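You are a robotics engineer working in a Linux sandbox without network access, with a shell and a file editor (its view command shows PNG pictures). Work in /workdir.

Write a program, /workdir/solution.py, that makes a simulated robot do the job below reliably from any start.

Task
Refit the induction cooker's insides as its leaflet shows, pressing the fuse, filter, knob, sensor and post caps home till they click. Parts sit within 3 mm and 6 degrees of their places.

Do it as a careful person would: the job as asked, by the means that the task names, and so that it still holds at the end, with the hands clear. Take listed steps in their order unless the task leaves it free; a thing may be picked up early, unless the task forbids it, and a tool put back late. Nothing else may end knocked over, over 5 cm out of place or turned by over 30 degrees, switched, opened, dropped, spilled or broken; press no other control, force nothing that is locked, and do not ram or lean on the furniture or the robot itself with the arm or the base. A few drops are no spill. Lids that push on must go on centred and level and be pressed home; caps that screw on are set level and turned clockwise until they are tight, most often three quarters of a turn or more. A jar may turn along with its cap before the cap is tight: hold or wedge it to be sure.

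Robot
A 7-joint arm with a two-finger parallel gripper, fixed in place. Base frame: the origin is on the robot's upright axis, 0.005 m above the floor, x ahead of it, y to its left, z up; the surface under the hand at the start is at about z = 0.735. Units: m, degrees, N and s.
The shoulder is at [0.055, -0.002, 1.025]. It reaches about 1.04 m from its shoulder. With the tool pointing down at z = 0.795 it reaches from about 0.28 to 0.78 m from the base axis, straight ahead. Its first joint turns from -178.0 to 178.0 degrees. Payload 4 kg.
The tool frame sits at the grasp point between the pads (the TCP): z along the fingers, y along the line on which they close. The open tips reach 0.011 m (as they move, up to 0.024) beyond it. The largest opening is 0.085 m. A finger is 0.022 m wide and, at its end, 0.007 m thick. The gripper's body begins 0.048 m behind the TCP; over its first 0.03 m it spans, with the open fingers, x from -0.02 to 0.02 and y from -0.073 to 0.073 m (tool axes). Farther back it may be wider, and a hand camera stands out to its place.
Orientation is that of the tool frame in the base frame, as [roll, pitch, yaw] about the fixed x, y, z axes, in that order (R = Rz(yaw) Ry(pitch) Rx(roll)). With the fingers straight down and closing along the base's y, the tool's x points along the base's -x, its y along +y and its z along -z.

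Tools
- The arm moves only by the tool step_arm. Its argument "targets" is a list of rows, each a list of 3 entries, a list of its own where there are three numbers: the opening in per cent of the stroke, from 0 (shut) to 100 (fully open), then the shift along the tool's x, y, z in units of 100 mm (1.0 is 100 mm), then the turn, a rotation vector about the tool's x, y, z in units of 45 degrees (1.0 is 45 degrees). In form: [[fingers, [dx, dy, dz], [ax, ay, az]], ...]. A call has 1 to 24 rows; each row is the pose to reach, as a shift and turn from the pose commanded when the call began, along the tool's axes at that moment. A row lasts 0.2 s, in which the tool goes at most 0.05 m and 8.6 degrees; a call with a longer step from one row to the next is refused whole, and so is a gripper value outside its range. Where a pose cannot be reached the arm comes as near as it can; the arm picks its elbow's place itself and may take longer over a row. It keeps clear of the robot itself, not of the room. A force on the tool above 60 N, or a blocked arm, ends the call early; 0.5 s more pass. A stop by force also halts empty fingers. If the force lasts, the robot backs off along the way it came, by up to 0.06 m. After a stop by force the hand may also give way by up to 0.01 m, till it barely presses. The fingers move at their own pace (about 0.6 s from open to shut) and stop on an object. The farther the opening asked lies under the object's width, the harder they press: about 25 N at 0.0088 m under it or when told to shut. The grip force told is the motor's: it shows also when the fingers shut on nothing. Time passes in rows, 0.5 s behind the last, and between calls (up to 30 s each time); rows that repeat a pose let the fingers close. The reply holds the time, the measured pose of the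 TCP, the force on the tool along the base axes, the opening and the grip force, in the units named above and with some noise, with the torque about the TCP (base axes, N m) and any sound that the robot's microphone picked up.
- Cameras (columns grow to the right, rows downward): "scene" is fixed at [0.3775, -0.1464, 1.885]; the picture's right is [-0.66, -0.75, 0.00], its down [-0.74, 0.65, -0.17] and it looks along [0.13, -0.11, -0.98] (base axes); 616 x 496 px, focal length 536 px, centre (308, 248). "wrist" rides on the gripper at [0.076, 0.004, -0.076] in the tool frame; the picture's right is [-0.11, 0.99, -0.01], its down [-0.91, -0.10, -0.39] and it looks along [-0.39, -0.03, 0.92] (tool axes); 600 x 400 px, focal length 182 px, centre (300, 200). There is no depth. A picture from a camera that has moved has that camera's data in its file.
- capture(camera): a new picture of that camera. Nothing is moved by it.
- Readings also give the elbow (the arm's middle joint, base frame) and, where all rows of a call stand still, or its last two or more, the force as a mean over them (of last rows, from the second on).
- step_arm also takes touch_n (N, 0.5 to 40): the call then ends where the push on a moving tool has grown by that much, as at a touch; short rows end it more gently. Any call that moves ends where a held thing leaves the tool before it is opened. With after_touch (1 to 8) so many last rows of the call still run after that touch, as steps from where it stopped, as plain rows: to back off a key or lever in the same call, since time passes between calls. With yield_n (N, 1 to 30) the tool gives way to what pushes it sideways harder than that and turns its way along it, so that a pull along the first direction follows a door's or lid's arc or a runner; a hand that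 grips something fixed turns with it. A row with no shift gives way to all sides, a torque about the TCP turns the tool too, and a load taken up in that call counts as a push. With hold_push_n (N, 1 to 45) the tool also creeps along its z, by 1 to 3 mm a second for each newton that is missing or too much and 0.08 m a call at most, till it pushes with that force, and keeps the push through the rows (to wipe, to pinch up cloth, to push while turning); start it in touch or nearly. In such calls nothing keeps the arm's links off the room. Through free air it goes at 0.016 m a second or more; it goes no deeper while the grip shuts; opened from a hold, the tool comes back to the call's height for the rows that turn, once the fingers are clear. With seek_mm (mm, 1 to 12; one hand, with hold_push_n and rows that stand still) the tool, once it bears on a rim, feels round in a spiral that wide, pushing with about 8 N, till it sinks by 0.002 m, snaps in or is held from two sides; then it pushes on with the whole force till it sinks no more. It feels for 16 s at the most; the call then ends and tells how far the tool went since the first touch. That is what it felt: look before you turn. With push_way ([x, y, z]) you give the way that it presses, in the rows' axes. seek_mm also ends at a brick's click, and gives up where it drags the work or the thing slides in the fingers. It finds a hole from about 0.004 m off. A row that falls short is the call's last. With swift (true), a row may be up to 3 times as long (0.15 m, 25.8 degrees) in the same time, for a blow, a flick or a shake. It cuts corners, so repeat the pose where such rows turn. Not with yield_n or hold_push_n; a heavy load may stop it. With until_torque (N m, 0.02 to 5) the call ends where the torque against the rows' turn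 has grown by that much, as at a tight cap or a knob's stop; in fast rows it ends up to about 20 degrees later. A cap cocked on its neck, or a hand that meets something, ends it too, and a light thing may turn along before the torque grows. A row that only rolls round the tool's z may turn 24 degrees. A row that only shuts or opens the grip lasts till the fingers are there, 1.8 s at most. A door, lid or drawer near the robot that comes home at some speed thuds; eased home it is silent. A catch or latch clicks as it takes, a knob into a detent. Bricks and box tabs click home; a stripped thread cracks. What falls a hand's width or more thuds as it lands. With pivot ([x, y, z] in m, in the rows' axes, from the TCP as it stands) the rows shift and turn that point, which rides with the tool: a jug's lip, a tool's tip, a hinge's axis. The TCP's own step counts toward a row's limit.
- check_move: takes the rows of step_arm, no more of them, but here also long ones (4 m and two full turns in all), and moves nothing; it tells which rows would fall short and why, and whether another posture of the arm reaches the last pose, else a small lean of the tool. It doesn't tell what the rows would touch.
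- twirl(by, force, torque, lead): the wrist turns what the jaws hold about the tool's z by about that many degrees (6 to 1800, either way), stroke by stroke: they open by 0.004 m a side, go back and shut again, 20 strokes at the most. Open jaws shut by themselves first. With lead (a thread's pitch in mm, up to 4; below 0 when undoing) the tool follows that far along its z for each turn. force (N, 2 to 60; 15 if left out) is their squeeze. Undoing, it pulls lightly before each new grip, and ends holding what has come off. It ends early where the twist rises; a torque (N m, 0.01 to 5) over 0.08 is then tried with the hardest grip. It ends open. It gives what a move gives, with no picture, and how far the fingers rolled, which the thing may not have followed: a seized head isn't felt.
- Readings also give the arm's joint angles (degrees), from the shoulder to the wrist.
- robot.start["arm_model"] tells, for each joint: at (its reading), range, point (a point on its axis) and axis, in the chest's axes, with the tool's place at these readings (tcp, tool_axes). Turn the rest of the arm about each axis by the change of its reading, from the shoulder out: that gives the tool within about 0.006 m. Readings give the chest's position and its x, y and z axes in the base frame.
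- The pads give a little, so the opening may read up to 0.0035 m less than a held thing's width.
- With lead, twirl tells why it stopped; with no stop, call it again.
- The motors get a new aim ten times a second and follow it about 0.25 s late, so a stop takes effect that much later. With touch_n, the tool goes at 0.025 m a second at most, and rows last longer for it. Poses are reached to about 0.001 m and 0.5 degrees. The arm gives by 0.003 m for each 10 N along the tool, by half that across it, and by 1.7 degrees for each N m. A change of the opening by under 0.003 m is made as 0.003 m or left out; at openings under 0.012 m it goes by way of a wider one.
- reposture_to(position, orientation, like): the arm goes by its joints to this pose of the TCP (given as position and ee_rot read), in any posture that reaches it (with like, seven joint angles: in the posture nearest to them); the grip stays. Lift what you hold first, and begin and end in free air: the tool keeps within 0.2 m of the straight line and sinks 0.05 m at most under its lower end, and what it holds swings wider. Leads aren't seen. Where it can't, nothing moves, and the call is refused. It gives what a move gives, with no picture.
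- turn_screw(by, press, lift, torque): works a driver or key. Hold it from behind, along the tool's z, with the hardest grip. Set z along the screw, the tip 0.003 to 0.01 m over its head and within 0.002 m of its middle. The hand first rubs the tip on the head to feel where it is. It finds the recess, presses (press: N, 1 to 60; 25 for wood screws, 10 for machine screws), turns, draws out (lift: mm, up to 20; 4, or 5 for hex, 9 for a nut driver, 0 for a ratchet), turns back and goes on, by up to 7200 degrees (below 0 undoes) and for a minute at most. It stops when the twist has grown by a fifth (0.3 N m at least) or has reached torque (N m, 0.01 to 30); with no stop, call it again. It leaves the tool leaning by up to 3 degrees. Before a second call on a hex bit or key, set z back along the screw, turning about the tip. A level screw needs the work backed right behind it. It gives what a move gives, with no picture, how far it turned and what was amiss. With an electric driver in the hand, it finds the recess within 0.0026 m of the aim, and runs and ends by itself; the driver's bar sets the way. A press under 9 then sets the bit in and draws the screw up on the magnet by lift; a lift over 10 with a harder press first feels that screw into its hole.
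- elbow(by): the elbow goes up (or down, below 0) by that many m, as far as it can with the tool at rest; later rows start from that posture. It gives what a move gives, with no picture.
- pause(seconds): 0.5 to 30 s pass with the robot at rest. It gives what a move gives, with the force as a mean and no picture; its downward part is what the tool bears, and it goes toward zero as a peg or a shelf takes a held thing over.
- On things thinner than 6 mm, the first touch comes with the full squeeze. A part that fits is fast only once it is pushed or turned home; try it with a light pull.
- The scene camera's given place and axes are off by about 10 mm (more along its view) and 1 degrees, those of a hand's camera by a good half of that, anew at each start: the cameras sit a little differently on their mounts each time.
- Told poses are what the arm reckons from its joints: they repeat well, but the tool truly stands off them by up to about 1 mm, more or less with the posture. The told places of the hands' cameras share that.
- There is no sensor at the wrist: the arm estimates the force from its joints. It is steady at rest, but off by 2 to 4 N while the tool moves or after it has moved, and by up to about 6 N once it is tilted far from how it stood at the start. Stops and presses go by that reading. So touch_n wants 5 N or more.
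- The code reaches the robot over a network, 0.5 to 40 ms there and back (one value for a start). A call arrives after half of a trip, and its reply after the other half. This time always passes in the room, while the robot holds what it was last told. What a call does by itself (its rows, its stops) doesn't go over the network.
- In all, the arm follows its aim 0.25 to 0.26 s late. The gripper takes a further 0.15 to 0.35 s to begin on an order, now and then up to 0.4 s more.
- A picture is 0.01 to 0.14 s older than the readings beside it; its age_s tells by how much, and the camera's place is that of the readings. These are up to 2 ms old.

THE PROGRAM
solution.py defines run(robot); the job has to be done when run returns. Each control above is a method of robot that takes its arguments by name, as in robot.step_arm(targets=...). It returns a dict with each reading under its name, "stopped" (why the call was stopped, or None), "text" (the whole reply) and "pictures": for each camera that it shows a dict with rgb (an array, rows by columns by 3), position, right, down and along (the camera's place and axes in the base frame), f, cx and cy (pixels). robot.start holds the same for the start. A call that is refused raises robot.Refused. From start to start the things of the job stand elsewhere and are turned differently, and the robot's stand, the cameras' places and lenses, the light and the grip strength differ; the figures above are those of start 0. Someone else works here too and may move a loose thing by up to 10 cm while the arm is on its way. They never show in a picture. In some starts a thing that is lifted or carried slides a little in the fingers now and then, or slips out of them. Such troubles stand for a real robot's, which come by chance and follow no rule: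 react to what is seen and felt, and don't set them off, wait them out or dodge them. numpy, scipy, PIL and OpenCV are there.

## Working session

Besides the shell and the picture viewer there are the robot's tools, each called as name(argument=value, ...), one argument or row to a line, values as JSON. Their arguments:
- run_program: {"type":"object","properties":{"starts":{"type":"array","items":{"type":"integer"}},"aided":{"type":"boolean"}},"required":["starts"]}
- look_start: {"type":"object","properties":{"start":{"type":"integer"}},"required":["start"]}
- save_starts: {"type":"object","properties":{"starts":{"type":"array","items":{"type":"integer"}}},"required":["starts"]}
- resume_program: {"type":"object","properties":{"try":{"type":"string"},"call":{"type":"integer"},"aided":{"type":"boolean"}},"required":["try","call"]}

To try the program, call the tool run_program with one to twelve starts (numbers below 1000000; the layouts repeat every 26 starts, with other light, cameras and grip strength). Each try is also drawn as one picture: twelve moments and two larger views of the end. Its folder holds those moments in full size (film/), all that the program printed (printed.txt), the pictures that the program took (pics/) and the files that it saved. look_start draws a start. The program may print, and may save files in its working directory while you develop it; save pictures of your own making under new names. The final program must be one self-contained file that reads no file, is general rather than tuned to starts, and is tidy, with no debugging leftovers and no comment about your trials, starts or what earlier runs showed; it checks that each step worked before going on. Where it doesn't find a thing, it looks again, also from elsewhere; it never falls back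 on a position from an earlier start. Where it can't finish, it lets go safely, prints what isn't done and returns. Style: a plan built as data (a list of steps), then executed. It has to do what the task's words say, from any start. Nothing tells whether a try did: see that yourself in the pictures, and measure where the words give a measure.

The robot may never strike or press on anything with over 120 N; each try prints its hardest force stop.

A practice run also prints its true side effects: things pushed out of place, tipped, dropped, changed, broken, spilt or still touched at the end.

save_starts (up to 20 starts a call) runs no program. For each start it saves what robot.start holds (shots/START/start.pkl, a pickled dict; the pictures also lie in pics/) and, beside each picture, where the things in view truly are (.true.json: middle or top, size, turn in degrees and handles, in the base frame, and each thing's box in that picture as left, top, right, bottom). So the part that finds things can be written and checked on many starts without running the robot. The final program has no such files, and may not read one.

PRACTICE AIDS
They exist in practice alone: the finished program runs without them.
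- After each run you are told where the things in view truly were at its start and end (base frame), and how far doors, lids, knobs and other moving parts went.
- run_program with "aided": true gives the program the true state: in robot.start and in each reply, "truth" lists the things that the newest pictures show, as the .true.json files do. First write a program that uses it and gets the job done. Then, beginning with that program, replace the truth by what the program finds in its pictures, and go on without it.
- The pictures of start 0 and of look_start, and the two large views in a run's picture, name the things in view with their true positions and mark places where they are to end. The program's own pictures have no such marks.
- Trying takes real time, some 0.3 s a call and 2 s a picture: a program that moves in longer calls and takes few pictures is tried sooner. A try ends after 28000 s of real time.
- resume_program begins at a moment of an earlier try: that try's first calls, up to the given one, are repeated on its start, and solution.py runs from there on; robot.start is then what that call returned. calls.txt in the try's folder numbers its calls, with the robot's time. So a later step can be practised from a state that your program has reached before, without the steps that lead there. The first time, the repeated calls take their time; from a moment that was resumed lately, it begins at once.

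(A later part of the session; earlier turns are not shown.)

```bash
cd /workdir && cat src/f_job.py
```

```text
# ---------------------------------------------------------------- what stands on the table

# A hold: the tool's pose in the part's frame, the width it grips, the opening on the way there, and how awkward it is.
Hold = namedtuple("Hold", "tool width opening cost")
LARGEST_FIRST = (COIL, POWER_BOARD, DISPLAY, FAN, FILTER, FUSE, HEAT_SINK, KNOB, SLEEVE, CAP, SENSOR)
ON_SIDE = [turned(y=90), turned(y=-90), turned(x=90), turned(x=-90)]


def rests(kind, scale):
    """The ways in which a kind of part can lie, upright first."""
    turns = [np.eye(4)]
    if kind.weight == 1 and kind is not FUSE:
        turns += ON_SIDE[::4 if kind.period < 180 else 2] + [turned(x=180)] * (kind is not SLEEVE)
    return [resting(kind, scale, turn) for turn in turns]


def symmetries(kind):
    rolls = (0, -10, 10, -18, 18, -21, 21, -24, 24) if kind is FUSE else (0,)
    return [at(yaw=yaw) @ turned(x=roll) for roll in rolls for yaw in range(0, 360, kind.period)]


def plain_stances(grip):
    """Ways for the pads to stand on a grip, as (height, lean, shift along them, depth), no lower than it allows."""
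    for lean in range(-60, 61, 6):
        sine = abs(np.sin(np.radians(lean)))
        along = max(0, 11 - 2 / (sine + 1e-6))
        if abs(lean) >= grip.lean:
            yield grip.z + (11 - along) * sine, lean, np.sign(lean) * along, 0


@lru_cache(None)
def holds(kind, scale, fallen):
    """The holds on a kind of part, the handiest first; one that has fallen may be taken from any side."""
    found, part = [], Body(kind, np.eye(4), scale)
    for grip in kind.grips:
        extra = 12 * (grip.width != kind.grips[0].width)
        grip = Grip(*np.multiply(grip, (scale, scale, scale, 1, scale, 1)))
        stances = [(*stance, margin, extra + cost)
                   for stance in plain_stances(grip) for margin, cost in ((10, 0), (7, 45))]
        if fallen and kind.weight == 1:
            stances += [(max(grip.z + 2, part.middle[2]), lean, along, depth, 6, extra + 60 + abs(along) - 2 * depth)
                        for lean, along, depth in grid(range(-180, 180, 15), (-7, 0, 7), (0, 2.5, 5))]
        for height, lean, along, depth, margin, cost in stances:
            cost += abs(lean) + 100 * (kind is FUSE and lean < 0)  # a low camera would see the fuse end on
            tools = [at(grip.x, grip.y, height, grip.yaw + flip) @ turned(x=180) @ turned(y=lean)
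                     @ at(along, 0, depth - fingertip(grip.width)) for flip in (-90, 90)]
            found += [Hold(tool, grip.width, grip.width + margin, cost) for tool in tools
                      if hand(tool, round(grip.width + margin)).gap(part, 2) > 0.7]
    return sorted(found, key=lambda hold: hold.cost)


def squared_up(where, hold, kind):
    """A part's pose in the tool frame once the closing pads have centred it and laid its faces flat."""
    if kind.period != ROUND and kind is not COIL:
        tip = at(z=fingertip(hold.width))
        where = tip @ turned(*np.degrees(np.cross((where @ hold.tool)[:3, 1], (0, 1, 0)))) @ inv(tip) @ where
    return shifted(where, (0, -apply(where @ hold.tool, fingertip(hold.width) * UP)[1], 0))


class Bench:
    """The things on the table as they were last seen: the cooker, the loose parts and the fixtures."""

    def __init__(self):
        self.table, self.scale, self.strength = 740, 1.0, STRENGTH
        self.cooker, self.loose, self.fixtures = [], [], []
        self.decoys, self.snags = [], []
        self.ground = None  # a line round all things as they first stood: within it there is table

    @property
    def leaflets(self):
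        return [b for b in self.fixtures if b.kind is LEAFLET]

    def others(self, *bodies):
        return [b for b in self.cooker + self.loose + self.fixtures if b not in bodies]

    def seat(self, step):
        host = next(b for b in self.cooker if b.kind is step.host)
        return host.pose @ at(*step.seat[:3, 3] * self.scale)

    def seats(self, step):
        return [self.seat(step) @ turn for turn in symmetries(step.kind)]

    def missing(self, kind):
        return sum(step.kind is kind for step in PLAN) - sum(b.kind is kind for b in self.others())

    def whole_cooker(self):
        """The cooker as one body, in its own frame."""
        back = inv(self.cooker[0].frame)
        solids = [solid for b in self.cooker for solid in moved(back @ b.frame, *b.shape.solids)]
        return Body(CHASSIS._replace(shape=Shape(solids)), np.eye(4), self.scale)

    def sight_cooker(self, view, held):
        """Correct the cooker's pose from a picture, also if it was moved far; False if it is not to be seen there."""
        chassis, others = self.cooker[0], held + self.loose
        fits = [fit(self.cooker, [view], (3, 3, 0.5, 0.02, 0.02, 1), others)]
        if fits[0].support < 0.43:
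            search = Search([view], others + self.fixtures)
            finds = search.find(self.whole_cooker(), partial(disc, chassis.foot, 160), 3)
            fits += [Fit(find.body.pose @ inv(chassis.pose), find.support - 0.05) for find in finds[:1]]
        move, support = max(fits, key=lambda trial: trial.support)
        note('cooker', apply(move, chassis.middle) - chassis.middle, turn_of(move)[2], *[f.support for f in fits])
        if support > 0.33:
            for body in self.cooker:
                body.pose = move @ body.pose
        return support > 0.33

    def surfaces(self, area, step):
        """The spots of an area, each lifted onto the cooker where that stands."""
        spots = area(step)
        for body in self.cooker:
            spots[:, 2] = np.maximum(spots[:, 2], plumb(body, spots[:, :2])[0])
        return spots

    def doubt(self, part, expected, views):
        """How much better than usual so many views have to show a part at this pose: clutter and print deceive."""
        clutter = (0.3 * any(part.is_near(b, 3) for b in self.cooker)
                   + 0.5 * any(part.is_near(b, 12) for b in self.leaflets))
        return (part.kind.doubt + 0.1 * (not part.is_level) + 0.04 * (1 - part.pose[:, 2] @ expected.pose[:, 2])
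                + clutter / views / part.kind.weight + 0.03 * max(0, self.table - 3 - part.foot[2]))

    def candidates(self, search, expected, area, any_way_up, count, finds=()):
        """What pictures show in an area of a part like the expected one, the best first."""
        guises = rests(expected.kind, self.scale)[:None if any_way_up else 1]
        if expected.kind is FUSE:
            guises = [resting(LOADED_CRADLE, self.scale)] + guises * any_way_up
        area = partial(self.surfaces, area) if any_way_up else area
        finds = chain(finds, *(search.find(guise, area, count) for guise in guises))
        return best_first(find._replace(score=find.score - self.doubt(find.body, expected, len(search.views)))
                          for find in finds if not any(map(find.body.overlaps, search.known)))

    def mark_ground(self):
        points = np.vstack([apply(body.frame, body.shape.sparse) for body in self.others()])
        self.ground = cv2.convexHull(np.float32(points[points[:, 2] < self.table + 15, :2]))

    def adopt(self, body):
        if body.kind is LOADED_CRADLE:
            self.fixtures.append(Body(CRADLE, body.pose, self.scale))
            body = Body(FUSE, body.pose @ at(z=FUSE_HEIGHT * self.scale), self.scale)
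        self.loose.append(body)
        return body

    def forget(self, part):
        self.loose.remove(part)
        if part.kind is FUSE:
            self.fixtures = [b for b in self.fixtures if not (b.kind is CRADLE and b.is_near(part, 2))]

    def letdowns(self, part):
        """How often a part was sought in vain at this spot."""
        return sum(norm(part.middle - spot) < 20 for spot in self.decoys)

    def survey(self, view, kinds=LARGEST_FIRST, any_way_up=False, least=1.0):
        """Adopt the missing parts of these kinds that a picture shows well enough."""
        search, area = Search([view], self.others()), partial(sector, self.table)
        for kind in filter(self.missing, kinds):
            finds = self.candidates(search, resting(kind, self.scale), area, any_way_up, 30 // kind.weight)
            for find in best_first(f._replace(score=f.score - 0.15 * self.letdowns(f.body)) for f in finds):
                if self.missing(kind) and find.score > least and not any(map(find.body.overlaps, search.known)):
                    note('survey', kind.name, np.array(find[1:3]), find.body.middle, find.body.pose[2, :3])
                    self.adopt(find.body)
                    search.add(find.body)

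    def review(self, view):
        """Find those parts anew that a picture no longer shows where they were; the latest is left to a close look."""
        for part in self.loose[:-1]:
            if Search([view], self.others(part)).judge(part, part.play).score < 0.6:
                self.forget(part)
        self.survey(view)

    def sight_leaflet(self, view, least=0.85):
        """Take the leaflet's pose from a picture that shows it well enough."""
        find = leaflet_in(view, self.table)
        note('leaflet', np.array(find[1:3]), find.body.middle, find.body.scale)
        if find.score > least and not any(map(find.body.overlaps, self.cooker)):
            self.fixtures = [b for b in self.fixtures if b.kind is not LEAFLET] + [find.body]

    def room(self, view, *ignored):
        """A function that tells how far points on the table are from anything but the ignored bodies."""
        xs = ys = np.arange(-1200, 1200, 4)
        cells, backdrop = grid(xs, ys, [self.table]), Backdrop(view, self.others())
        pixels = project(view.camera(), cells).reshape(len(ys), -1, 2)
        strange = norm(sample(backdrop.unexplained, pixels) * (0.6, 1, 1), axis=2) > 0.2
        taken = strange & (sample(backdrop.background, pixels)[..., 3] > 9e4) | ~view.shows(pixels)
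        taken = cv2.morphologyEx(np.uint8(taken), cv2.MORPH_OPEN, np.ones((3, 3)))
        for body in self.others(*ignored):
            cv2.fillConvexPoly(taken, cv2.convexHull(np.int32((body.corners[:, :2] - xs[0]) / 4)), 1)
        distances = 4 * cv2.distanceTransform(1 - taken, cv2.DIST_L2, 3)
        return lambda points: sample(distances, (points[..., :2] - xs[0]) / 4)

    def rate(self, hold, part, where):
        """The cost of having a hold on a part at this pose."""
        tool = where @ hold.tool
        if max(stretch(tool), stretch(raised(tool, 40)) - 5) > REACH or tool[2, 2] > -0.42 or abs(tool[2, 1]) > 0.6:
            return np.inf
        hands = [hand(tool, round(opening)) for opening in (hold.width, hold.opening)]
        if min(h.foot[2] for h in hands) < self.table + 0.8:
            return np.inf
        room = min(h.gap(b, 20) - 12 if b.kind is LEAFLET else h.gap(b, 8) for h in hands for b in self.others(part))
        if room < 0.7:
            return np.inf
        _, _, _, roll, _, inward = polar(tool)
        overload = max(0, strain(tool, part.kind.weight * self.scale ** 3) - self.strength)
        snags = sum(norm((tool - T)[:3, 3]) < 25 and norm(turn_of(inv(T) @ tool)) < 20 for T in self.snags)
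        twist = abs(roll) / 40 + 2 * max(0, abs(roll) - 160) + max(0, inward) + 150 * abs(tool[2, 1])
        reach = max(0, stretch(tool) - 680) / 3 + max(0, 380 - stretch(tool))
        return 40 / room + 8 * snags ** 2 + 30 * overload + twist + reach

    def best_pose(self, hold, part, poses):
        return min(((self.rate(hold, part, T), T) for T in poses), key=lambda choice: choice[0], default=(np.inf, None))

    def choose(self, part, options, goal_lists):
        """The best hold that serves both where the part lies and at a goal, and the first list that has such a goal.

        The frame of a symmetric part is turned to suit that hold.
        """
        starts = [part.pose @ T for T in symmetries(part.kind)]
        here = lru_cache(None)(lambda k: self.best_pose(options[k], part, starts))
        for goals in filter(None, goal_lists):
            least, best = np.inf, None
            for k, hold in enumerate(options):
                if hold.cost + 10 < least and hold.cost + here(k)[0] + 5 < least:
                    cost = hold.cost + here(k)[0] + self.best_pose(hold, part, goals)[0]
                    if cost < least:
                        least, best = cost, k
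            note('hold', least, len(goals), best is not None and (options[best][1:], polar(here(best)[1] @ options[best].tool)))
            if best is not None:
                part.pose = here(best)[1]
                return options[best], goals
        return None, None

    def pressing(self, part, tool):
        """The pose of the shut hand on top of a part: upright if it can be, and turned little from this tool pose."""
        choices = []
        for lean in range(-42, 43, 6):
            tip = turned(x=180) @ turned(y=lean) @ at(11 * np.sign(lean), 0, -fingertip(0))
            for turn in range(-180, 180, 180 if part.kind is FUSE else 30):
                top = at(*part.middle[:2], part.corners[:, 2].max(), heading(tool[:, 0]) + turn)
                choices.append((self.rate(Hold(tip, 0, 0, 0), part, top) + abs(lean) + abs(turn) / 10, top @ tip))
        note('pressing', min(c[0] for c in choices))
        cost, goal = min(choices, key=lambda choice: choice[0])
        if cost == np.inf:
            raise Trouble(f"the fingers cannot get at the {part.kind.name}")
        return goal

    def laid(self, rest, room):
        """For each turn about the upright, a good pose on the bare table for a part that rests so."""
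        spots = sector(self.table, 10, (380, 820))
        inland = np.array([cv2.pointPolygonTest(self.ground, (x, y), True) for x, y, _ in spots])
        spots, inland = spots[inland > 15], inland[inland > 15]
        radii = norm((spots - SHOULDER)[:, :2], axis=1)
        effort = ((radii - 540) / 25) ** 2 + norm(spots - self.cooker[0].foot, axis=1) / 30 + 400 / inland
        cells, poses = disc(rest.foot, rest.radius, 10), []
        footprint = np.vstack([cells[plumb(rest, cells[:, :2])[0] > 0], apply(rest.frame, rest.shape.sparse[::3])])
        for yaw in range(0, 360, 15):
            clear = room(spots[:, None] + apply(at(yaw=yaw), footprint)).min(1)
            best = np.argmin(effort + 600 / np.clip(clear - 4, 1e-3, 100))
            if clear[best] > 6:
                turns = range(0, 1 if rest.is_upright else 360, max(rest.kind.period, 90))
                poses += [at(*spots[best], yaw) @ rest.pose @ at(yaw=turn) for turn in turns]
        return poses

    def graded(self, part, poses, goals, fallen=False):
        """Lists of those poses from which a part goes on to one of the goals, the easiest first."""
        onward = [(hold.cost + self.best_pose(hold, part, goals)[0], hold)
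                  for hold in holds(part.kind, self.scale, fallen)]
        costs = [min([np.inf] + [cost + self.rate(hold, part, T) for cost, hold in onward if cost < np.inf])
                 for T in poses]
        return [[T for T, cost in zip(poses, costs) if cost < limit] for limit in (50, 70, 100, 150, np.inf)]
< truncated lines 270-483 >
...], bench.table], 10)
        search = Search(views, bench.others())
        for find in bench.candidates(search, expected, area, True, 3, [search.judge(part, part.play)])[:1]:
            part = find.body
            note('examine', np.array(find[:3]), part.pose[2, :3], true_offset(part, np.eye(3)))
        return right_end_up(part, views, bench.others())

    def track_part(self, part, views):
        bench = self.bench
        part.pose = fit([part], views, part.play, bench.others(part)).move @ part.pose
        support = fit([part], views[-1:], [0.01] * 6, bench.others(part), stages=((1,),)).support
        note('track', part.middle, support)
        if support < BORNE_OUT:
            raise Trouble(f"the {part.kind.name} does not lie as it was seen")

    def track_cooker(self, view):
        """Find the cooker in this view or else from elsewhere; True if it stands where it stood."""
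        chassis, tool = self.bench.cooker[0], self.arm.pose
        before = chassis.corners
        if not any(self.bench.sight_cooker(v, self.in_hand()) for v in chain([view], self.lookouts())):
            raise Trouble("the cooker was not found again")
        return self.arm.pose is tool and norm(chassis.corners - before, axis=1).max() < 6

    def track_held(self, view):
        """Follow the part as it slides in the fingers; if it hangs askew, it has to be taken anew.

        Returns its droop: a level vector toward its lower side, as long as the tilt in degrees.
        """
        tool, others, (part,) = self.arm.pose, self.bench.others(), self.in_hand()
        level = at(yaw=heading(tool[:, 1]) - 90)
        if part.kind is COIL:  # its round hub may roll between the pads
            for along, windows in ((0.01, (8, 6, 4, 3)), (0.2, (2, 1.5, 1))):
                part.pose = fit([part], [view], (along, *[0.01] * 4, 5), others, level, [windows]).move @ part.pose
        move, support = None, -1
        for sunk in (at(z=-depth) for depth in (0, 3, 6, 9)):
            trial = fit([part.posed(sunk @ part.pose)], [view], (0.01, 0.01, 2.5, 0.01, 3, 0.01), others, level)
            if trial.support > min(1.35 * support, support + 0.12):
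                move, support = trial.move @ sunk, trial.support
        slide, tilt = apply(move, part.middle) - part.middle, norm(turn_of(move))
        note('held', slide[2], tilt, support, self.grip_support, self.arm.opening, true_offset(part, level[:3, :3]))
        leeway = 1 + 0.2 * self.mishaps
        if leeway * support < 0.45 * self.grip_support or tilt > leeway * (2.5 + 130 / part.radius):
            raise Trouble(f"the {part.kind.name} has slid in the fingers")
        if norm(slide) < 2.5:  # one view cannot tell a slight shift downward from one along the pads
            across = unit(np.cross(part.middle - view.eye, tool[:3, 1]))
            likely = np.square(SLIDE_SPREAD) * across
            slide = likely * (slide @ across) / (likely @ across + SIGHT_ERROR ** 2)
        self.held.pose = inv(tool) @ shifted(part.pose, slide)
        return np.cross(turn_of(move), UP)

    # ---- handling

    def pick(self, part, hold):
        arm, bench = self.arm, self.bench
        arm.asked, self.aim = min(STROKE, hold.width + 30), part.pose @ hold.tool
        self.travel(self.aim)
        views = [self.look()]
        self.track_part(part, views)
        arm.asked = hold.opening
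        self.move(raised(part.pose @ hold.tool, 26), 15)
        views.append(self.look())
        self.track_part(part, views)
        self.move(part.pose @ hold.tool, 4, touch_n=10)
        self.track_part(part, [views[-1], self.look()])
        self.upset = True
        arm.set_opening(0)
        note('width', arm.opening, hold.width)
        if not -4 < arm.opening - hold.width < 2.5:
            arm.set_opening(hold.opening)
            raise Trouble(f"the fingers did not close on the {part.kind.name}")
        bench.loose.remove(part)
        self.hold, self.held = hold, part.posed(squared_up(inv(arm.pose) @ part.pose, hold, part.kind))
        self.grip_support = fit(self.in_hand(), [self.look()], [0.3] * 6, bench.others()).support
        if part.kind is FUSE and any(part.is_near(b, 2) for b in bench.cooker):
            arm.rock_out(part.pose, 10)
        self.lift_off()

    def lift_off(self):
        """Lift the part; where the stretched arm is too weak for that, first draw it nearer."""
        arm, bench, ground = self.arm, self.bench, self.arm.pose[2, 3]
        arm.line(raised(arm.pose, 12), 4)
        for _ in range(12):
            if arm.pose[2, 3] > ground + 6:
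                return
            load = strain(arm.pose, self.held.kind.weight * bench.scale ** 3)
            if load < STRENGTH - 5:
                break
            bench.strength = min(bench.strength, load - 1)
            nearer = from_polar(*arm.polar - (0, 12, 0, 0, 0, 0))
            if any(a.is_near(b, 3) for a in self.moving(nearer) for b in bench.others()):
                break
            arm.line(nearer, 4)
        self.release()
        raise Trouble("the part could not be lifted")

    def release(self):
        """Let go of the part where it is, and draw the fingers off it."""
        (part,) = self.in_hand()
        self.arm.set_opening(self.hold.opening)
        self.held = None
        self.bench.loose.append(part)
        self.move(raised(self.arm.pose, 28), 6)

    def put_aside(self, layings):
        """Put the part down on the table, as nearly upright as the hold allows."""
        arm = self.arm
        choices = (self.bench.best_pose(self.hold, self.held, poses) for poses in layings)
        goal = next((T @ inv(self.held.pose) for cost, T in choices if cost < np.inf), None)
        if goal is None:
            raise Trouble(f"there is no room to put the {self.held.kind.name} down")
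        note('aside', polar(goal), (goal @ self.held.pose)[2, :3])
        self.travel(goal)
        self.move(raised(goal, 20), 12)
        for _ in range(3):  # the force reading is rough, so an early touch counts only if it recurs
            if arm.lower(goal) < 2:
                break
        self.held.pose = inv(arm.pose) @ goal @ self.held.pose
        self.release()

    def fetch(self, step):
        """Take up the step's part with a hold that suits its seat, if need be after setting it down anew."""
        bench, plain = self.bench, holds(step.kind, self.bench.scale, False)
        for _ in range(5):
            part = self.inspect(self.locate(step.kind))
            if part.is_upright or part.kind is FUSE:
                hold, _ = bench.choose(part, plain, [bench.seats(step)])
                if hold:
                    return self.pick(part, hold)
            if all(bench.best_pose(hold, part, bench.seats(step))[0] == np.inf for hold in plain):
                raise Trouble(f"the hand cannot get at the seat of the {step.kind.name}")
            layings = bench.layings(step, part, self.overview())
            hold, poses = bench.choose(part, holds(part.kind, bench.scale, self.upset or not part.is_upright), layings)
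            if not hold:
                bench.forget(part)
                bench.decoys.append(part.middle)
                break
            self.pick(part, hold)
            self.put_aside([poses])
        raise Trouble(f"the hand cannot get at the {step.kind.name}")

    def set_in(self, step, goal):
        """Lower the part by touch, and push it on where it sticks; True if it has gone in."""
        arm = self.arm
        if 2.5 < (height := arm.lower(goal)) < step.entry * self.bench.scale - 1:
            arm.push(12, rub=4)
            height = arm.pose[2, 3] - goal[2, 3]
            note('rubbed', (arm.pose - goal)[:3, 3], arm.force)
            arm.ease()
        return height < max(step.entry / 4, 4 if step.click else 2.5)

    def clip_in(self, step, goal):
        """Press the part into its clips; True if it clicks, or slides in the fingers and needs a press from above."""
        arm, seat = self.arm, self.bench.seat(step)
        arm.land(goal, seat[:3, 0])  # the end stops leave it little room lengthwise
        if arm.press(PRESSES[:4 + self.mishaps], floor=goal[2, 3] - 2.5):
            return True
        arm.rock_out(raised(seat, 2), 10)  # a straight pull would draw the board off its pins
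        return False

    def insert(self, step):
        """Line the part up over its seat by sight and set it in, if need be a little to one side."""
        bench, entry = self.bench, step.entry * self.bench.scale

        def tool(height):
            return bench.seat(step) @ at(z=height) @ turn @ inv(self.held.pose)

        for _ in range(3):
            cost, seat = bench.best_pose(self.hold, self.held, bench.seats(step))
            if cost == np.inf:
                raise Trouble("the hold does not suit the seat")
            turn, self.aim = inv(bench.seat(step)) @ seat, seat @ self.hold.tool
            self.travel(tool(entry + 12))
            self.track_held(view := self.look())
            if self.track_cooker(view):
                break
        if not any(self.arm.line(tool(entry + 7), 5, touch_n=force) for force in (10, 12, 14)):
            raise Trouble("something is in the way")
        for nudge in NUDGES:
            droop = self.track_held(view := self.look())
            if not self.track_cooker(view):
                raise Trouble("the cooker has moved")
            aside = at(yaw=heading(self.arm.pose[:, 0]))[:3, :2] @ nudge
            if step.click == CLIPPED and norm(droop) > 3:
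                aside += droop / 8  # a fuse that rode on an end stop droops toward the end that has room
            self.move(shifted(tool(entry + 3), aside), 3)
            is_in = (self.clip_in if step.click == CLIPPED else self.set_in)(step, shifted(tool(0), aside))
            if self.arm.opening < 0.5 * self.hold.width:
                raise Trouble(f"the {step.kind.name} slipped out")
            if is_in:
                return
            self.move(tool(entry + 7), 4)
        raise Trouble(f"the {step.kind.name} does not go into its seat")

    def press_home(self, part):
        """Press on the part with the shut fingertips, harder and harder, till it clicks."""
        arm, bench = self.arm, self.bench
        goal = bench.pressing(part, arm.pose)
        arm.set_opening(0)
        if norm(turn_of(inv(arm.pose) @ goal)) > 3:
            self.travel(goal)
        for rub in (0, 6):
            self.move(raised(goal, 9), 6)
            arm.lower(goal)
            arm.press(PRESSES, rub)
            arm.line(raised(arm.pose, 28), 5)
            if arm.clicked:
                return
        self.balked = True
        raise Trouble(f"the {part.kind.name} did not click")

    def find_seated(self, step, from_here):
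        """The step's part, if a view shows it on its seat; one that has yet to click may sit a little higher."""
        bench, lift = self.bench, 2 if step.click and not self.arm.clicked else 0.2
        views = (self.look_at(bench.seat(step)[:3, 3], roll) for roll in (0, 70))
        for view in chain([self.look()] if from_here else [], views):
            self.track_cooker(view)
            part = Body(step.kind, bench.seat(step), bench.scale)
            elsewhere = [b for b in bench.loose if b.kind is not step.kind or not b.is_near(part, 1)]
            search = Search([view], bench.cooker + elsewhere)
            turning = (1, 1, 1, 1, 1, 0.001 if part.period == ROUND else 1)
            close, free = (search.judge(part, np.multiply(spread, turning))
                           for spread in ((0.5, 0.5, lift, 0.01, 0.01, 0.2), 3))
            off = norm(free.body.corners - part.corners, axis=1).max()
            note('seated', close.body.middle - part.middle, off, close.likeness, free.support, close.support)
            if (close.likeness > 0.45 and (close.support > BORNE_OUT or step.kind is CAP)
                    and (off < 3 + lift or close.support > 0.72 * free.support)):
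                part.pose[:2] = close.body.pose[:2]
                bench.loose = elsewhere + [part]
                return part
        return None

    def check_seated(self, step):
        if part := self.find_seated(step, True):
            return part
        raise Trouble(f"the {step.kind.name} does not sit in its place")

    def empty_hand(self):
        """After a mishap: put down what the hand still holds, or note where it fell, and go up."""
        bench = self.bench
        self.arm.pause()
        for part in self.in_hand():
            if self.arm.opening < 0.5 * self.hold.width:
                self.held = None
                bench.loose.append(part.posed(raised(part.pose, bench.table - part.foot[2])))
            else:
                self.put_aside(bench.layings(self.step, self.held, self.overview()))
        self.rise()

    def attempt(self, step):
        """Bring the step's part onto its seat, unless it is there already, and press it home if it clicks."""
        arm, bench = self.arm, self.bench
        self.empty_hand()
        part = self.upset and not self.balked and self.find_seated(step, False)
        self.balked = False
        if not part:
            if self.mishaps > 1:
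                self.track_cooker(view := self.overview())
                bench.review(view)
            self.fetch(step)
            arm.clicked = False
            self.insert(step)
            self.release()
            part = self.check_seated(step)
        if step.click and not arm.clicked:
            self.press_home(part)
            arm.set_opening(self.hold.opening)
            part = self.check_seated(step)
        bench.loose.remove(part)
        bench.cooker.append(part)

    def carry_out(self, step):
        self.step, self.upset, self.arm.clicked = step, False, False
        self.bench.decoys, self.bench.snags = [], []
        for self.mishaps in range(ATTEMPTS):
            self.aim = HOME
            try:
                return self.attempt(step)
            except (Trouble, self.robot.Refused) as trouble:
                note('TROUBLE', trouble)
                print(f"Mishap: {trouble}.")
                self.bench.snags.append(self.aim)
        raise Trouble(f"the {step.kind.name} could not be fitted")

    def withdraw(self):
        with suppress(Trouble, self.robot.Refused):
            self.empty_hand()
        with suppress(Trouble, self.robot.Refused):
            self.travel(PARKED)


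def run(robot):
    fitter, steps = Fitter(robot), list(PLAN)
    try:
        fitter.get_ready()
        while steps:
            note('=====', steps[0].kind.name)
            fitter.carry_out(steps[0])
            steps.pop(0)
        print("All parts are fitted.")
    except Exception as trouble:  # whatever stops the job, the hand still has to let go and come away
        print(f"Stopped: {trouble}. Not done: {', '.join(step.kind.name for step in steps)}.")
    fitter.withdraw()
```

```bash
cd /workdir && sed -n 268,486p src/f_job.py
```

```text
                 for T in poses]
        return [[T for T, cost in zip(poses, costs) if cost < limit] for limit in (50, 70, 100, 150, np.inf)]

    def layings(self, step, part, view):
        """Lists of poses on the table for a part; the more easily it goes on from there to its seat, the earlier."""
        standing, *lying = rests(part.kind, self.scale)
        upright = self.laid(standing, self.room(view, part))
        direct = self.graded(part, upright, self.seats(step))
        yield from direct
        yield from self.graded(part, upright, direct[-1])
        yield upright
        yield [raised(T, 4) for T in upright]  # the fingertips may reach a little under a part that is turned over
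        elsewhere = self.room(view)
        fallen = [self.laid(rest, elsewhere) for rest in lying]
        for poses in self.graded(part, sum(fallen, []), upright[::2], True) + fallen:
            yield [raised(T, 4) for T in poses]


# ---------------------------------------------------------------- skills

HOME = from_polar(-45, 420, 1030)
PARKED = from_polar(-110, 330, 1080)
TOUR = [from_polar(azimuth, 560, 930, roll) for azimuth in (-90, -65, -40, -15, 10) for roll in (-90, 90)]
# Views of the chassis: the hand's roll, lean, height over the table and distance from the middle.
CHASSIS_VIEWS = ((-160, 0, 190, 70), (-150, -25, 130, -10), (-70, 0, 130, 60),
                 (0, 20, 140, 110), (70, 0, 130, 60), (150, -25, 130, -10))
# Close looks at a part: the hand's rolls, how far around it is sought, the score that it needs, and any way up or not.
LOOKS = (((0,), 25, 1.1, False), ((0, -75, 75), 150, 1.0, True))
NUDGES = ((0, 0), (0, 0), (1.2, 0), (-1.2, 0), (0, 1), (0, -1), (2.4, 0), (-2.4, 0))
PRESSES = (16, 26, 33, 39, 45, 45)
SLIDE_SPREAD = (0.5, 0.5, 1.2)
SIGHT_ERROR = 0.35
ATTEMPTS = 12
BORNE_OUT = 0.28


class Fitter:
    """Carries out the steps of the plan."""

    def __init__(self, robot):
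        self.robot, self.arm, self.bench = robot, Arm(robot), Bench()
        self.scene, self.wrist = Camera(), Camera()
        self.step = self.held = self.hold = self.grip_support = None
        self.aim, self.mishaps = HOME, 0
        self.upset = False  # the step's part has been touched, so it may lie anyhow
        self.balked = False  # it would not click, so it is to be set in anew

    # ---- moving

    def in_hand(self, tool=None):
        return [self.held.posed((self.arm.pose if tool is None else tool) @ self.held.pose)] if self.held else []

    def moving(self, tool):
        opening = self.arm.opening if self.held else min(self.arm.opening, self.arm.asked)
        return [hand(tool, round(opening)), *self.in_hand(tool)]

    def aloft(self, tool):
        """The tool pose raised till the hand and its load pass over the cooker and the parts."""
        top = max([self.bench.table] + [b.corners[:, 2].max() for b in self.bench.cooker + self.bench.loose])
        return raised(tool, max(0, top + 14 - min(b.foot[2] for b in self.moving(tool))))

    def is_free(self, tool):
        bodies, leaflets = (hand(tool, round(self.arm.asked)), *self.moving(tool)), self.bench.leaflets
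        return stretch(tool) < REACH + 4 and not any(a.is_near(b, 15) for a in bodies for b in leaflets)

    def pulled_in(self, tool):
        place = polar(tool)
        place[1] = max(place[1], 300)
        while not self.is_free(from_polar(*place)) and place[1] > 350:
            place[1] -= 5
        return from_polar(*place)

    def move(self, goal, pace, **options):
        if not self.arm.line(goal, pace, **options):
            raise Trouble(f"the arm fell short ({self.arm.stopped})")

    def rise(self):
        goal = self.aloft(self.arm.pose)
        if goal[2, 3] > self.arm.pose[2, 3] + 4:
            self.move(goal, 15)

    def travel(self, goal):
        """Go up, then round the robot to above the goal, clear of the leaflet."""
        self.rise()
        first, last = self.arm.polar, polar(self.pulled_in(self.aloft(goal)))
        for radius in (None, 600, 500, 400):
            stops = [first, *(np.r_[p[0], min(p[1], radius), p[2:]] for p in (first, last) if radius), last]
            poses = [T for a, b in zip(stops, stops[1:]) for T in sweep(a, b, 25 if self.held else 42)]
            if all(map(self.is_free, poses[2:])):
                break
        if not self.arm.follow([self.aloft(T) for T in poses]):
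            raise Trouble(f"the arm was stopped on its way ({self.arm.stopped})")

    def straighten(self):
        """Bring the arm back into its usual posture, high up and near the robot."""
        self.rise()
        azimuth, _, _, roll, _, _ = here = self.arm.polar
        self.arm.follow(sweep(here, np.array([azimuth, *polar(HOME)[1:3], roll, 0, 0]), 42))
        note('straighten', self.arm.joints)
        for goal in (HOME, PARKED, from_polar(20, 420, 1030), from_polar(-45, 550, 1000)):
            with suppress(self.robot.Refused):
                self.arm.reposture(goal)
                break

    # ---- looking

    def look(self):
        self.arm.pause()
        picture = self.robot.capture(camera="wrist")["pictures"]["wrist"]
        return View(picture, self.wrist, hand(self.arm.pose, self.arm.opening))

    def overview(self):
        self.travel(PARKED)
        return View(self.robot.capture(camera="scene")["pictures"]["scene"], self.scene)

    def lookouts(self):
        """Pictures of the table: from the fixed camera, then from the hand at one place after another."""
        yield self.overview()
        for place in TOUR:
            self.travel(place)
            yield self.look()

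    def calibrate(self, view, least):
        """Find the chassis in a picture and view it from all round; True if each view gives it this much support."""
        bench = self.bench
        learn_table(view, bench.table)
        finds = Search([view]).find_any_size(CHASSIS, SIZES, partial(sector, bench.table))
        if not finds or finds[0].score < 0.7:
            return False
        bench.cooker = [rough := finds[0].body]
        note('rough', np.array(finds[0][1:3]), rough.middle, rough.scale)
        if not bench.leaflets:
            bench.sight_leaflet(view, 0.65)
        views = []
        for roll, lean, height, back in CHASSIS_VIEWS:
            middle = at(*rough.foot + height * UP, heading(rough.middle - SHOULDER) + roll)
            self.travel(middle @ at(-back) @ turned(x=180) @ turned(y=lean))
            views.append(self.look())
        learn_table(views[0], bench.table)
        chassis, support = measure_chassis(views, partial(disc, rough.foot, 140))
        if support < least:
            return False
        bench.cooker, bench.table, bench.scale = [chassis], chassis.pose[2, 3], chassis.scale
        learn_cast(views[0], bench.others())
        return True

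    def get_ready(self):
        """Measure the cameras, the table's height and the parts' size on the chassis; then find the parts."""
        bench = self.bench
        self.arm.reposture(HOME)
        self.arm.asked = STROKE
        views = chain((self.overview() for _ in range(2)), self.lookouts())
        if not any(self.calibrate(view, 0.35 if tries < 2 else 0.28) for tries, view in enumerate(views)):
            raise Trouble("the chassis was not found")
        view = self.overview()
        lens_from_known(view, bench.cooker[0])
        note('scene lens', self.scene.lens)
        bench.sight_leaflet(view)
        if not bench.leaflets:
            for other in self.lookouts():
                bench.sight_leaflet(other)
        learn_cast(view, bench.others())
        bench.survey(view)
        bench.mark_ground()

    def look_at(self, spot, roll=0, aside=0):
        self.arm.asked = STROKE
        if self.arm.is_twisted:
            self.straighten()
        above = at(*spot + 70 * UP, heading(spot - SHOULDER) + roll)
        self.travel(above @ at(-10 if roll and not aside else -45, aside) @ turned(x=180) @ turned(y=12))
        return self.look()

    def locate(self, kind):
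        """A loose part of this kind: a known one, or else one from new pictures."""
        bench, views = self.bench, []

        def known():
            return next((b for b in bench.loose[::-1] if b.kind is kind), None)

        if not known():
            self.arm.asked = STROKE
            for view in self.lookouts():
                views.append(view)
                bench.survey(view, [kind], self.upset or self.mishaps > 0)
                if known():
                    break
        for view in views:
            if not known():
                bench.survey(view, [kind], True, 0.8)
        if not known():
            bench.decoys.clear()
            raise Trouble(f"the {kind.name} was not found")
        return known()

    def inspect(self, part):
        """Go over a loose part and find it from close by; if it may have moved or fallen, from three sides."""
        bench, views = self.bench, []
        bench.forget(part)
        for rolls, radius, least, any_way_up in LOOKS[bool(self.mishaps or self.upset or not part.is_upright):]:
            views += [self.look_at(part.foot, roll) for roll in rolls[len(views):]]
            area = partial(disc, np.r_[part.middle[:2], bench.table], radius)
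            finds = bench.candidates(Search(views, bench.others()), part, area, any_way_up, 6)
            for find in finds[:1]:
                note('inspect', np.array(find[:3]), find.body.middle - part.middle, find.body.pose[2, :3], true_offset(find.body, np.eye(3)))
                if find.score > least - 0.02 * self.mishaps and find.support > BORNE_OUT:
                    return bench.adopt(self.examine(find.body, part) if any_way_up
                                       else right_end_up(find.body, views, bench.others()))
        bench.decoys.append(part.middle)
        raise Trouble(f"the {part.kind.name} is not where it was seen")

    def examine(self, part, expected):
        """Look at a part aslant from four sides, to tell just how it lies."""
        bench = self.bench
        views = [self.look_at(part.foot, roll, aside) for roll, aside in grid((-45, 45), (-115, 115))]
        area = partial(disc, np.r_[part.middle[:2], bench.table], 10)
        search = Search(views, bench.others())
        for find in bench.candidates(search, expected, area, True, 3, [search.judge(part, part.play)])[:1]:
            part = find.body
```

```bash
cd /workdir && cat src/e_arm.py; tail -75 runs/071_start78022/calls.txt | cut -c1-220
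```

```text
# ---------------------------------------------------------------- the arm

SHOULDER = np.array([60, 0, 1025])
WRIST = (0, 0, -309.5)
UPPER_ARM, FOREARM = 420.8, 314.3
REACH = 716
STRENGTH = 33
STROKE = 85


def polar(T):
    """A tool pose about the first joint: azimuth, radius, height, roll, and its lean sideways and inward."""
    azimuth = heading(T[:3, 3] - SHOULDER)
    local = at(yaw=-azimuth) @ T
    lean = unit(np.cross(-UP, local[:3, 2])) * angle(-UP, local[:3, 2])
    roll = heading((turned(*-lean) @ local)[:, 0])
    return np.array([azimuth, norm((T[:3, 3] - SHOULDER)[:2]), T[2, 3], roll, *lean[:2]])


def from_polar(azimuth, radius, height, roll=0, sideways=0, inward=0):
    place = at(*SHOULDER[:2], 0, azimuth) @ at(radius, 0, height)
    return place @ turned(sideways, inward) @ at(yaw=roll) @ turned(x=180)


def stretch(T):
    return norm(apply(T, WRIST) - SHOULDER)


def strain(T, weight):
    """The torque (N m) that the shoulder needs to hold the arm and a load at this tool pose."""
    wrist, distance = apply(T, WRIST) - SHOULDER, stretch(T)
    bend = np.arccos(min(1, (UPPER_ARM ** 2 + distance ** 2 - FOREARM ** 2) / (2 * UPPER_ARM * distance)))
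    elbow = UPPER_ARM * np.sin(np.arccos(wrist[2] / distance) - bend)
    return (19.4 * (elbow + norm(wrist[:2])) + (10 + weight) * (T[:3, 3] - SHOULDER)[:2] @ unit(wrist[:2])) / 1000


def give(T):
    """How the tool yields to each newton from below: upward, and outward as the arm swings about the shoulder."""
    outward = (T[:3, 3] - SHOULDER) * (1, 1, 0)
    return (0.15 + (norm(outward) / 760) ** 2) * (UP + unit(outward) / 3)


def raised(T, by):
    return shifted(T, by * UP)


def sweep(first, last, pace):
    """Poses from one polar pose to another, easing in and out, each within a row of the one before."""
    count = 2
    while True:
        poses = [from_polar(*(first + (last - first) * (1 - np.cos(t)) / 2)) for t in np.linspace(0, np.pi, count + 1)]
        steps = [inv(a) @ b for a, b in zip(poses, poses[1:])]
        excess = max(max(norm(s[:3, 3]) / pace, norm(turn_of(s)) / 7.8) for s in steps)
        if excess <= 1:
            return poses[1:]
        count = max(count + 1, int(count * excess))


class Arm:
    """The robot's controls, in terms of tool poses in the base frame."""

    def __init__(self, robot):
        self.robot = robot
        self.clicked = False
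        self.read(robot.start)
        self.asked, self.unloaded = self.opening, self.force

    def read(self, reply):
        self.pose = pose(np.array(reply["position"]) * 1000)
        self.pose[:3, :3] = Rotation.from_euler("xyz", reply["ee_rot"], degrees=True).as_matrix()
        self.opening = float(np.clip(reply["gripper_width"] * 1000, 0, STROKE))
        self.force, self.joints = np.array(reply["wrist_force"]), reply["joint angles"]
        self.stopped = reply.get("stopped")
        heard = str(reply.get("heard"))
        self.clicked = self.clicked + heard.count("snap") + heard.count("click") > heard.count("pop")

    @property
    def polar(self):
        here = polar(self.pose)
        here[3] = self.joints[6] + wrap(here[3] - self.joints[6])
        return here

    @property
    def is_twisted(self):
        return self.joints[5] < 0 or abs(self.joints[4]) > 90 or abs(self.joints[2]) > 70

    def follow(self, poses, **options):
        """Go through the poses, a row each; False if something stopped the arm."""
        for first in range(0, len(poses), 24):
            steps = [inv(self.pose) @ T for T in poses[first:first + 24]]
            rows = [[100 * self.asked / STROKE, (s[:3, 3] / 100).tolist(), (turn_of(s) / 45).tolist()] for s in steps]
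            self.read(self.robot.step_arm(targets=rows, **options))
            if self.stopped or norm((self.pose - poses[first:first + 24][-1])[:3, 3]) > 15:
                return False
        return True

    def line(self, goal, pace, rest=0, **options):
        """Go straight to the goal at so many mm a row, then rest for some rows."""
        step = inv(self.pose) @ goal
        count = int(max(norm(step[:3, 3]) / pace, norm(turn_of(step)) / 6)) + 1
        poses = [self.pose @ pose(step[:3, 3] * t, turn_of(step) * t) for t in np.arange(1, count + 1) / count]
        return self.follow(poses + [goal] * rest, **options)

    def lower(self, goal):
        """Go down past a pose till the hand or its load touches; gives the height left over that pose."""
        self.pause()
        self.unloaded = self.force
        self.line(raised(goal, -6.5), 1.2, touch_n=8)
        self.pause()
        height = self.pose[2, 3] - goal[2, 3]
        note('lowered', (self.pose - goal)[:3, 3], self.force[2] - self.unloaded[2])
        self.ease()
        return height

    def land(self, goal, way):
        """Lower the tool, and again while it comes down off its aim along a level way; gives the height left."""
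        height = self.lower(goal)
        for _ in range(4):
            if abs((self.pose - goal)[:3, 3] @ way) > 0.35 and height > 3.3 and not self.clicked:
                self.line(raised(goal, height + 4), 3)
                height = self.lower(goal)
        return height

    def ease(self):
        """Take most of the push off what the hand bears on."""
        load = self.force[2] - self.unloaded[2]
        if load > 4:
            self.line(shifted(self.pose, (load - 3) * give(self.pose)), 4)

    def push(self, force, rub=0):
        """Push straight down, straining to and fro along the pads by so much."""
        along, way = at(yaw=heading(self.pose[:, 0]))[:3, 0], -unit(give(self.pose))
        swings = np.r_[np.zeros(7), np.sin(np.linspace(0, 2 * np.pi, 16 if rub else 0))]
        self.follow([shifted(self.pose, rub * swing * along) for swing in swings],
                    hold_push_n=force, push_way=(way @ self.pose[:3, :3]).tolist())

    def press(self, forces, rub=0, floor=0):
        """Push with one force after another till something clicks or the tool sinks to a floor; True if it does."""
        for force in forces:
            if not self.clicked and self.pose[2, 3] > floor:
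                self.push(force, rub)
                note('pressed', force, self.pose[:3, 3], self.force)
        sunk = self.pose[2, 3] <= floor
        self.ease()
        return self.clicked or sunk

    def rock_out(self, pivot, by):
        """Go up by so much while rocking about the x axis of a pose."""
        rocked = (pivot @ turned(x=8 * np.sin(phase)) @ inv(pivot) for phase in np.linspace(0, 8 * np.pi, 48))
        self.follow([raised(T @ self.pose, height) for T, height in zip(rocked, np.linspace(2, by, 48))])

    def set_opening(self, opening):
        self.asked = float(np.clip(opening, 0, STROKE))
        self.follow([self.pose] * 2)

    def pause(self):
        self.read(self.robot.pause(seconds=0.5))

    def reposture(self, goal):
        """Go to a pose in free air with the elbow up."""
        angles = Rotation.from_matrix(goal[:3, :3]).as_euler("xyz", degrees=True)
        self.read(self.robot.reposture_to(position=(goal[:3, 3] / 1000).tolist(), orientation=angles.tolist(),
                                          like=[polar(goal)[0], 18, 0, 88, 0, 74, 0]))
554 816.3 s pause
555 818.2 s step_arm
556 819.4 s step_arm
557 821.1 s step_arm
558 822.4 s step_arm
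559 823.4 s pause
560 823.4 s capture
561 824.7 s pause
562 829.3 s step_arm
563 830.3 s pause
564 830.3 s capture
565 832.7 s step_arm
566 833.8 s pause
567 833.8 s capture
568 835.1 s step_arm
569 836.1 s pause
570 836.1 s capture
571 838.1 s step_arm
572 839.1 s pause
573 839.1 s capture
574 840.4 s step_arm
575 841.4 s pause
576 841.5 s capture
577 842.8 s step_arm
578 844.6 s step_arm
579 850.0 s step_arm
580 851.0 s pause
581 851.0 s capture
582 852.8 s step_arm
583 853.8 s pause
584 853.8 s capture
585 855.0 s step_arm
586 856.0 s pause
587 859.5 s step_arm
588 860.5 s pause
589 861.8 s step_arm
590 863.3 s step_arm
591 864.3 s pause
592 864.3 s capture
593 865.7 s pause
594 866.4 s step_arm
595 869.9 s step_arm
596 870.9 s pause
597 871.0 s capture
598 873.7 s step_arm
599 874.7 s pause
600 874.7 s capture
601 876.0 s step_arm
602 877.0 s pause
603 877.0 s capture
604 879.0 s step_arm
605 880.0 s pause
606 880.0 s capture
607 881.3 s step_arm
608 882.3 s pause
609 882.4 s capture
610 883.7 s step_arm
611 885.5 s step_arm
612 890.2 s step_arm
613 891.3 s pause
614 891.3 s capture
615 893.0 s step_arm
616 894.1 s pause
617 894.1 s capture
618 895.3 s step_arm
619 896.3 s pause
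620 899.9 s step_arm
621 900.9 s pause
622 902.0 s step_arm
623 903.5 s step_arm
624 904.5 s pause
625 904.5 s capture
626 905.9 s pause
627 906.6 s step_arm
628 910.3 s step_arm
```

```bash
cd /workdir && sed -n 500,556p runs/071_start78022/calls.txt | tr '\n' ';'; echo; ls runs/071_start78022/pics | tail -60 | tr '\n' ' '; cat runs/071_start78108/printed.txt; cat runs/071_start78076/printed.txt; sed -n '/^PLAN/,$p' src/b_models.py; grep -n "CAP" src/b_models.py
```

```text
500 747.9 s pause;501 749.2 s step_arm;502 750.7 s step_arm;503 751.7 s pause;504 751.7 s capture;505 754.5 s step_arm;506 755.6 s step_arm;507 756.7 s pause;508 759.8 s step_arm;509 760.8 s pause;510 762.7 s step_arm;511 763.8 s step_arm;512 765.5 s step_arm;513 766.8 s step_arm;514 767.8 s pause;515 767.8 s capture;516 769.2 s pause;517 771.4 s step_arm;518 772.4 s pause;519 772.4 s capture;520 775.5 s step_arm;521 776.5 s pause;522 776.5 s capture;523 777.8 s step_arm;524 778.8 s pause;525 778.8 s capture;526 780.8 s step_arm;527 781.8 s pause;528 781.8 s capture;529 783.1 s step_arm;530 784.2 s pause;531 784.2 s capture;532 785.5 s step_arm;533 787.4 s step_arm;534 791.9 s step_arm;535 792.9 s pause;536 792.9 s capture;537 794.7 s step_arm;538 795.7 s pause;539 795.8 s capture;540 796.9 s step_arm;541 798.0 s pause;542 801.5 s step_arm;543 802.5 s pause;544 803.8 s step_arm;545 805.3 s step_arm;546 806.3 s pause;547 806.3 s capture;548 808.8 s step_arm;549 809.5 s step_arm;550 810.4 s step_arm;551 811.3 s step_arm;552 812.3 s pause;553 815.3 s step_arm;554 816.3 s pause;555 818.2 s step_arm;556 819.4 s step_arm;
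532_wrist.json 532_wrist.png 537_wrist.json 537_wrist.png 540_wrist.json 540_wrist.png 548_wrist.json 548_wrist.png 559_wrist.json 559_wrist.png 564_wrist.json 564_wrist.png 567_wrist.json 567_wrist.png 570_wrist.json 570_wrist.png 573_wrist.json 573_wrist.png 576_wrist.json 576_wrist.png 581_wrist.json 581_wrist.png 584_wrist.json 584_wrist.png 592_wrist.json 592_wrist.png 606_wrist.json 606_wrist.png 610_wrist.json 610_wrist.png 613_wrist.json 613_wrist.png 616_wrist.json 616_wrist.png 619_wrist.json 619_wrist.png 622_wrist.json 622_wrist.png 627_wrist.json 627_wrist.png 631_wrist.json 631_wrist.png 639_wrist.json 639_wrist.png 644_wrist.json 644_wrist.png 647_wrist.json 647_wrist.png 650_wrist.json 650_wrist.png 653_wrist.json 653_wrist.png 656_wrist.json 656_wrist.png 661_wrist.json 661_wrist.png 664_wrist.json 664_wrist.png 673_wrist.json 673_wrist.png Mishap: the power board does not lie as it was seen.
Mishap: the power board is not where it was seen.
Mishap: the power board is not where it was seen.
Mishap: something is in the way.
Mishap: the power board does not lie as it was seen.
Mishap: the power board does not lie as it was seen.
Mishap: the cooker has moved.
Mishap: the fuse is not where it was seen.
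Mishap: the hand cannot get at the fuse.
Mishap: the filter does not go into its seat.
Mishap: the fan does not lie as it was seen.
Mishap: the fan is not where it was seen.
Mishap: the fan is not where it was seen.
Mishap: the fan is not where it was seen.
Mishap: the fan is not where it was seen.
Mishap: the fan is not where it was seen.
Mishap: the cooker has moved.
Mishap: the sleeve does not go into its seat.
Mishap: the post cap does not lie as it was seen.
All parts are fitted.
Mishap: the arm fell short (stopped in row 5: the held thing left the tool; the commanded pose is now the measured one).
All parts are fitted.
PLAN = [
    Step(POWER_BOARD, CHASSIS, at(0, 88, 14), 9, LAID),
    Step(HEAT_SINK, POWER_BOARD, at(-50, 16, 2), 12, LAID),
    Step(FUSE, POWER_BOARD, at(58, -16, 11.2), 5, CLIPPED),
    Step(FILTER, CHASSIS, at(55, -35, 8), 9, PRESSED),
    Step(FAN, CHASSIS, at(-55, -35, 8), 14, LAID),
    Step(DISPLAY, CHASSIS, at(0, -117, 14), 9, LAID),
    Step(KNOB, DISPLAY, at(45, 0, 9.1), 10, PRESSED),
    *[Step(SLEEVE, CHASSIS, at(x, y, 18), 42, LAID) for x, y in POSTS],
    Step(COIL, CHASSIS, at(0, COIL_Y, 46), 14, LAID),
    Step(SENSOR, COIL, at(0, 0, 9.6), 8, PRESSED),
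    *[Step(CAP, CHASSIS, at(x, y, 51), 9, PRESSED) for x, y in POSTS],
]
190:CAP = Kind("post cap", cap_shape(), ROUND, (Grip(0, 0, 3, 90, 16.6),))
207:    *[Step(CAP, CHASSIS, at(x, y, 51), 9, PRESSED) for x, y in POSTS],
```

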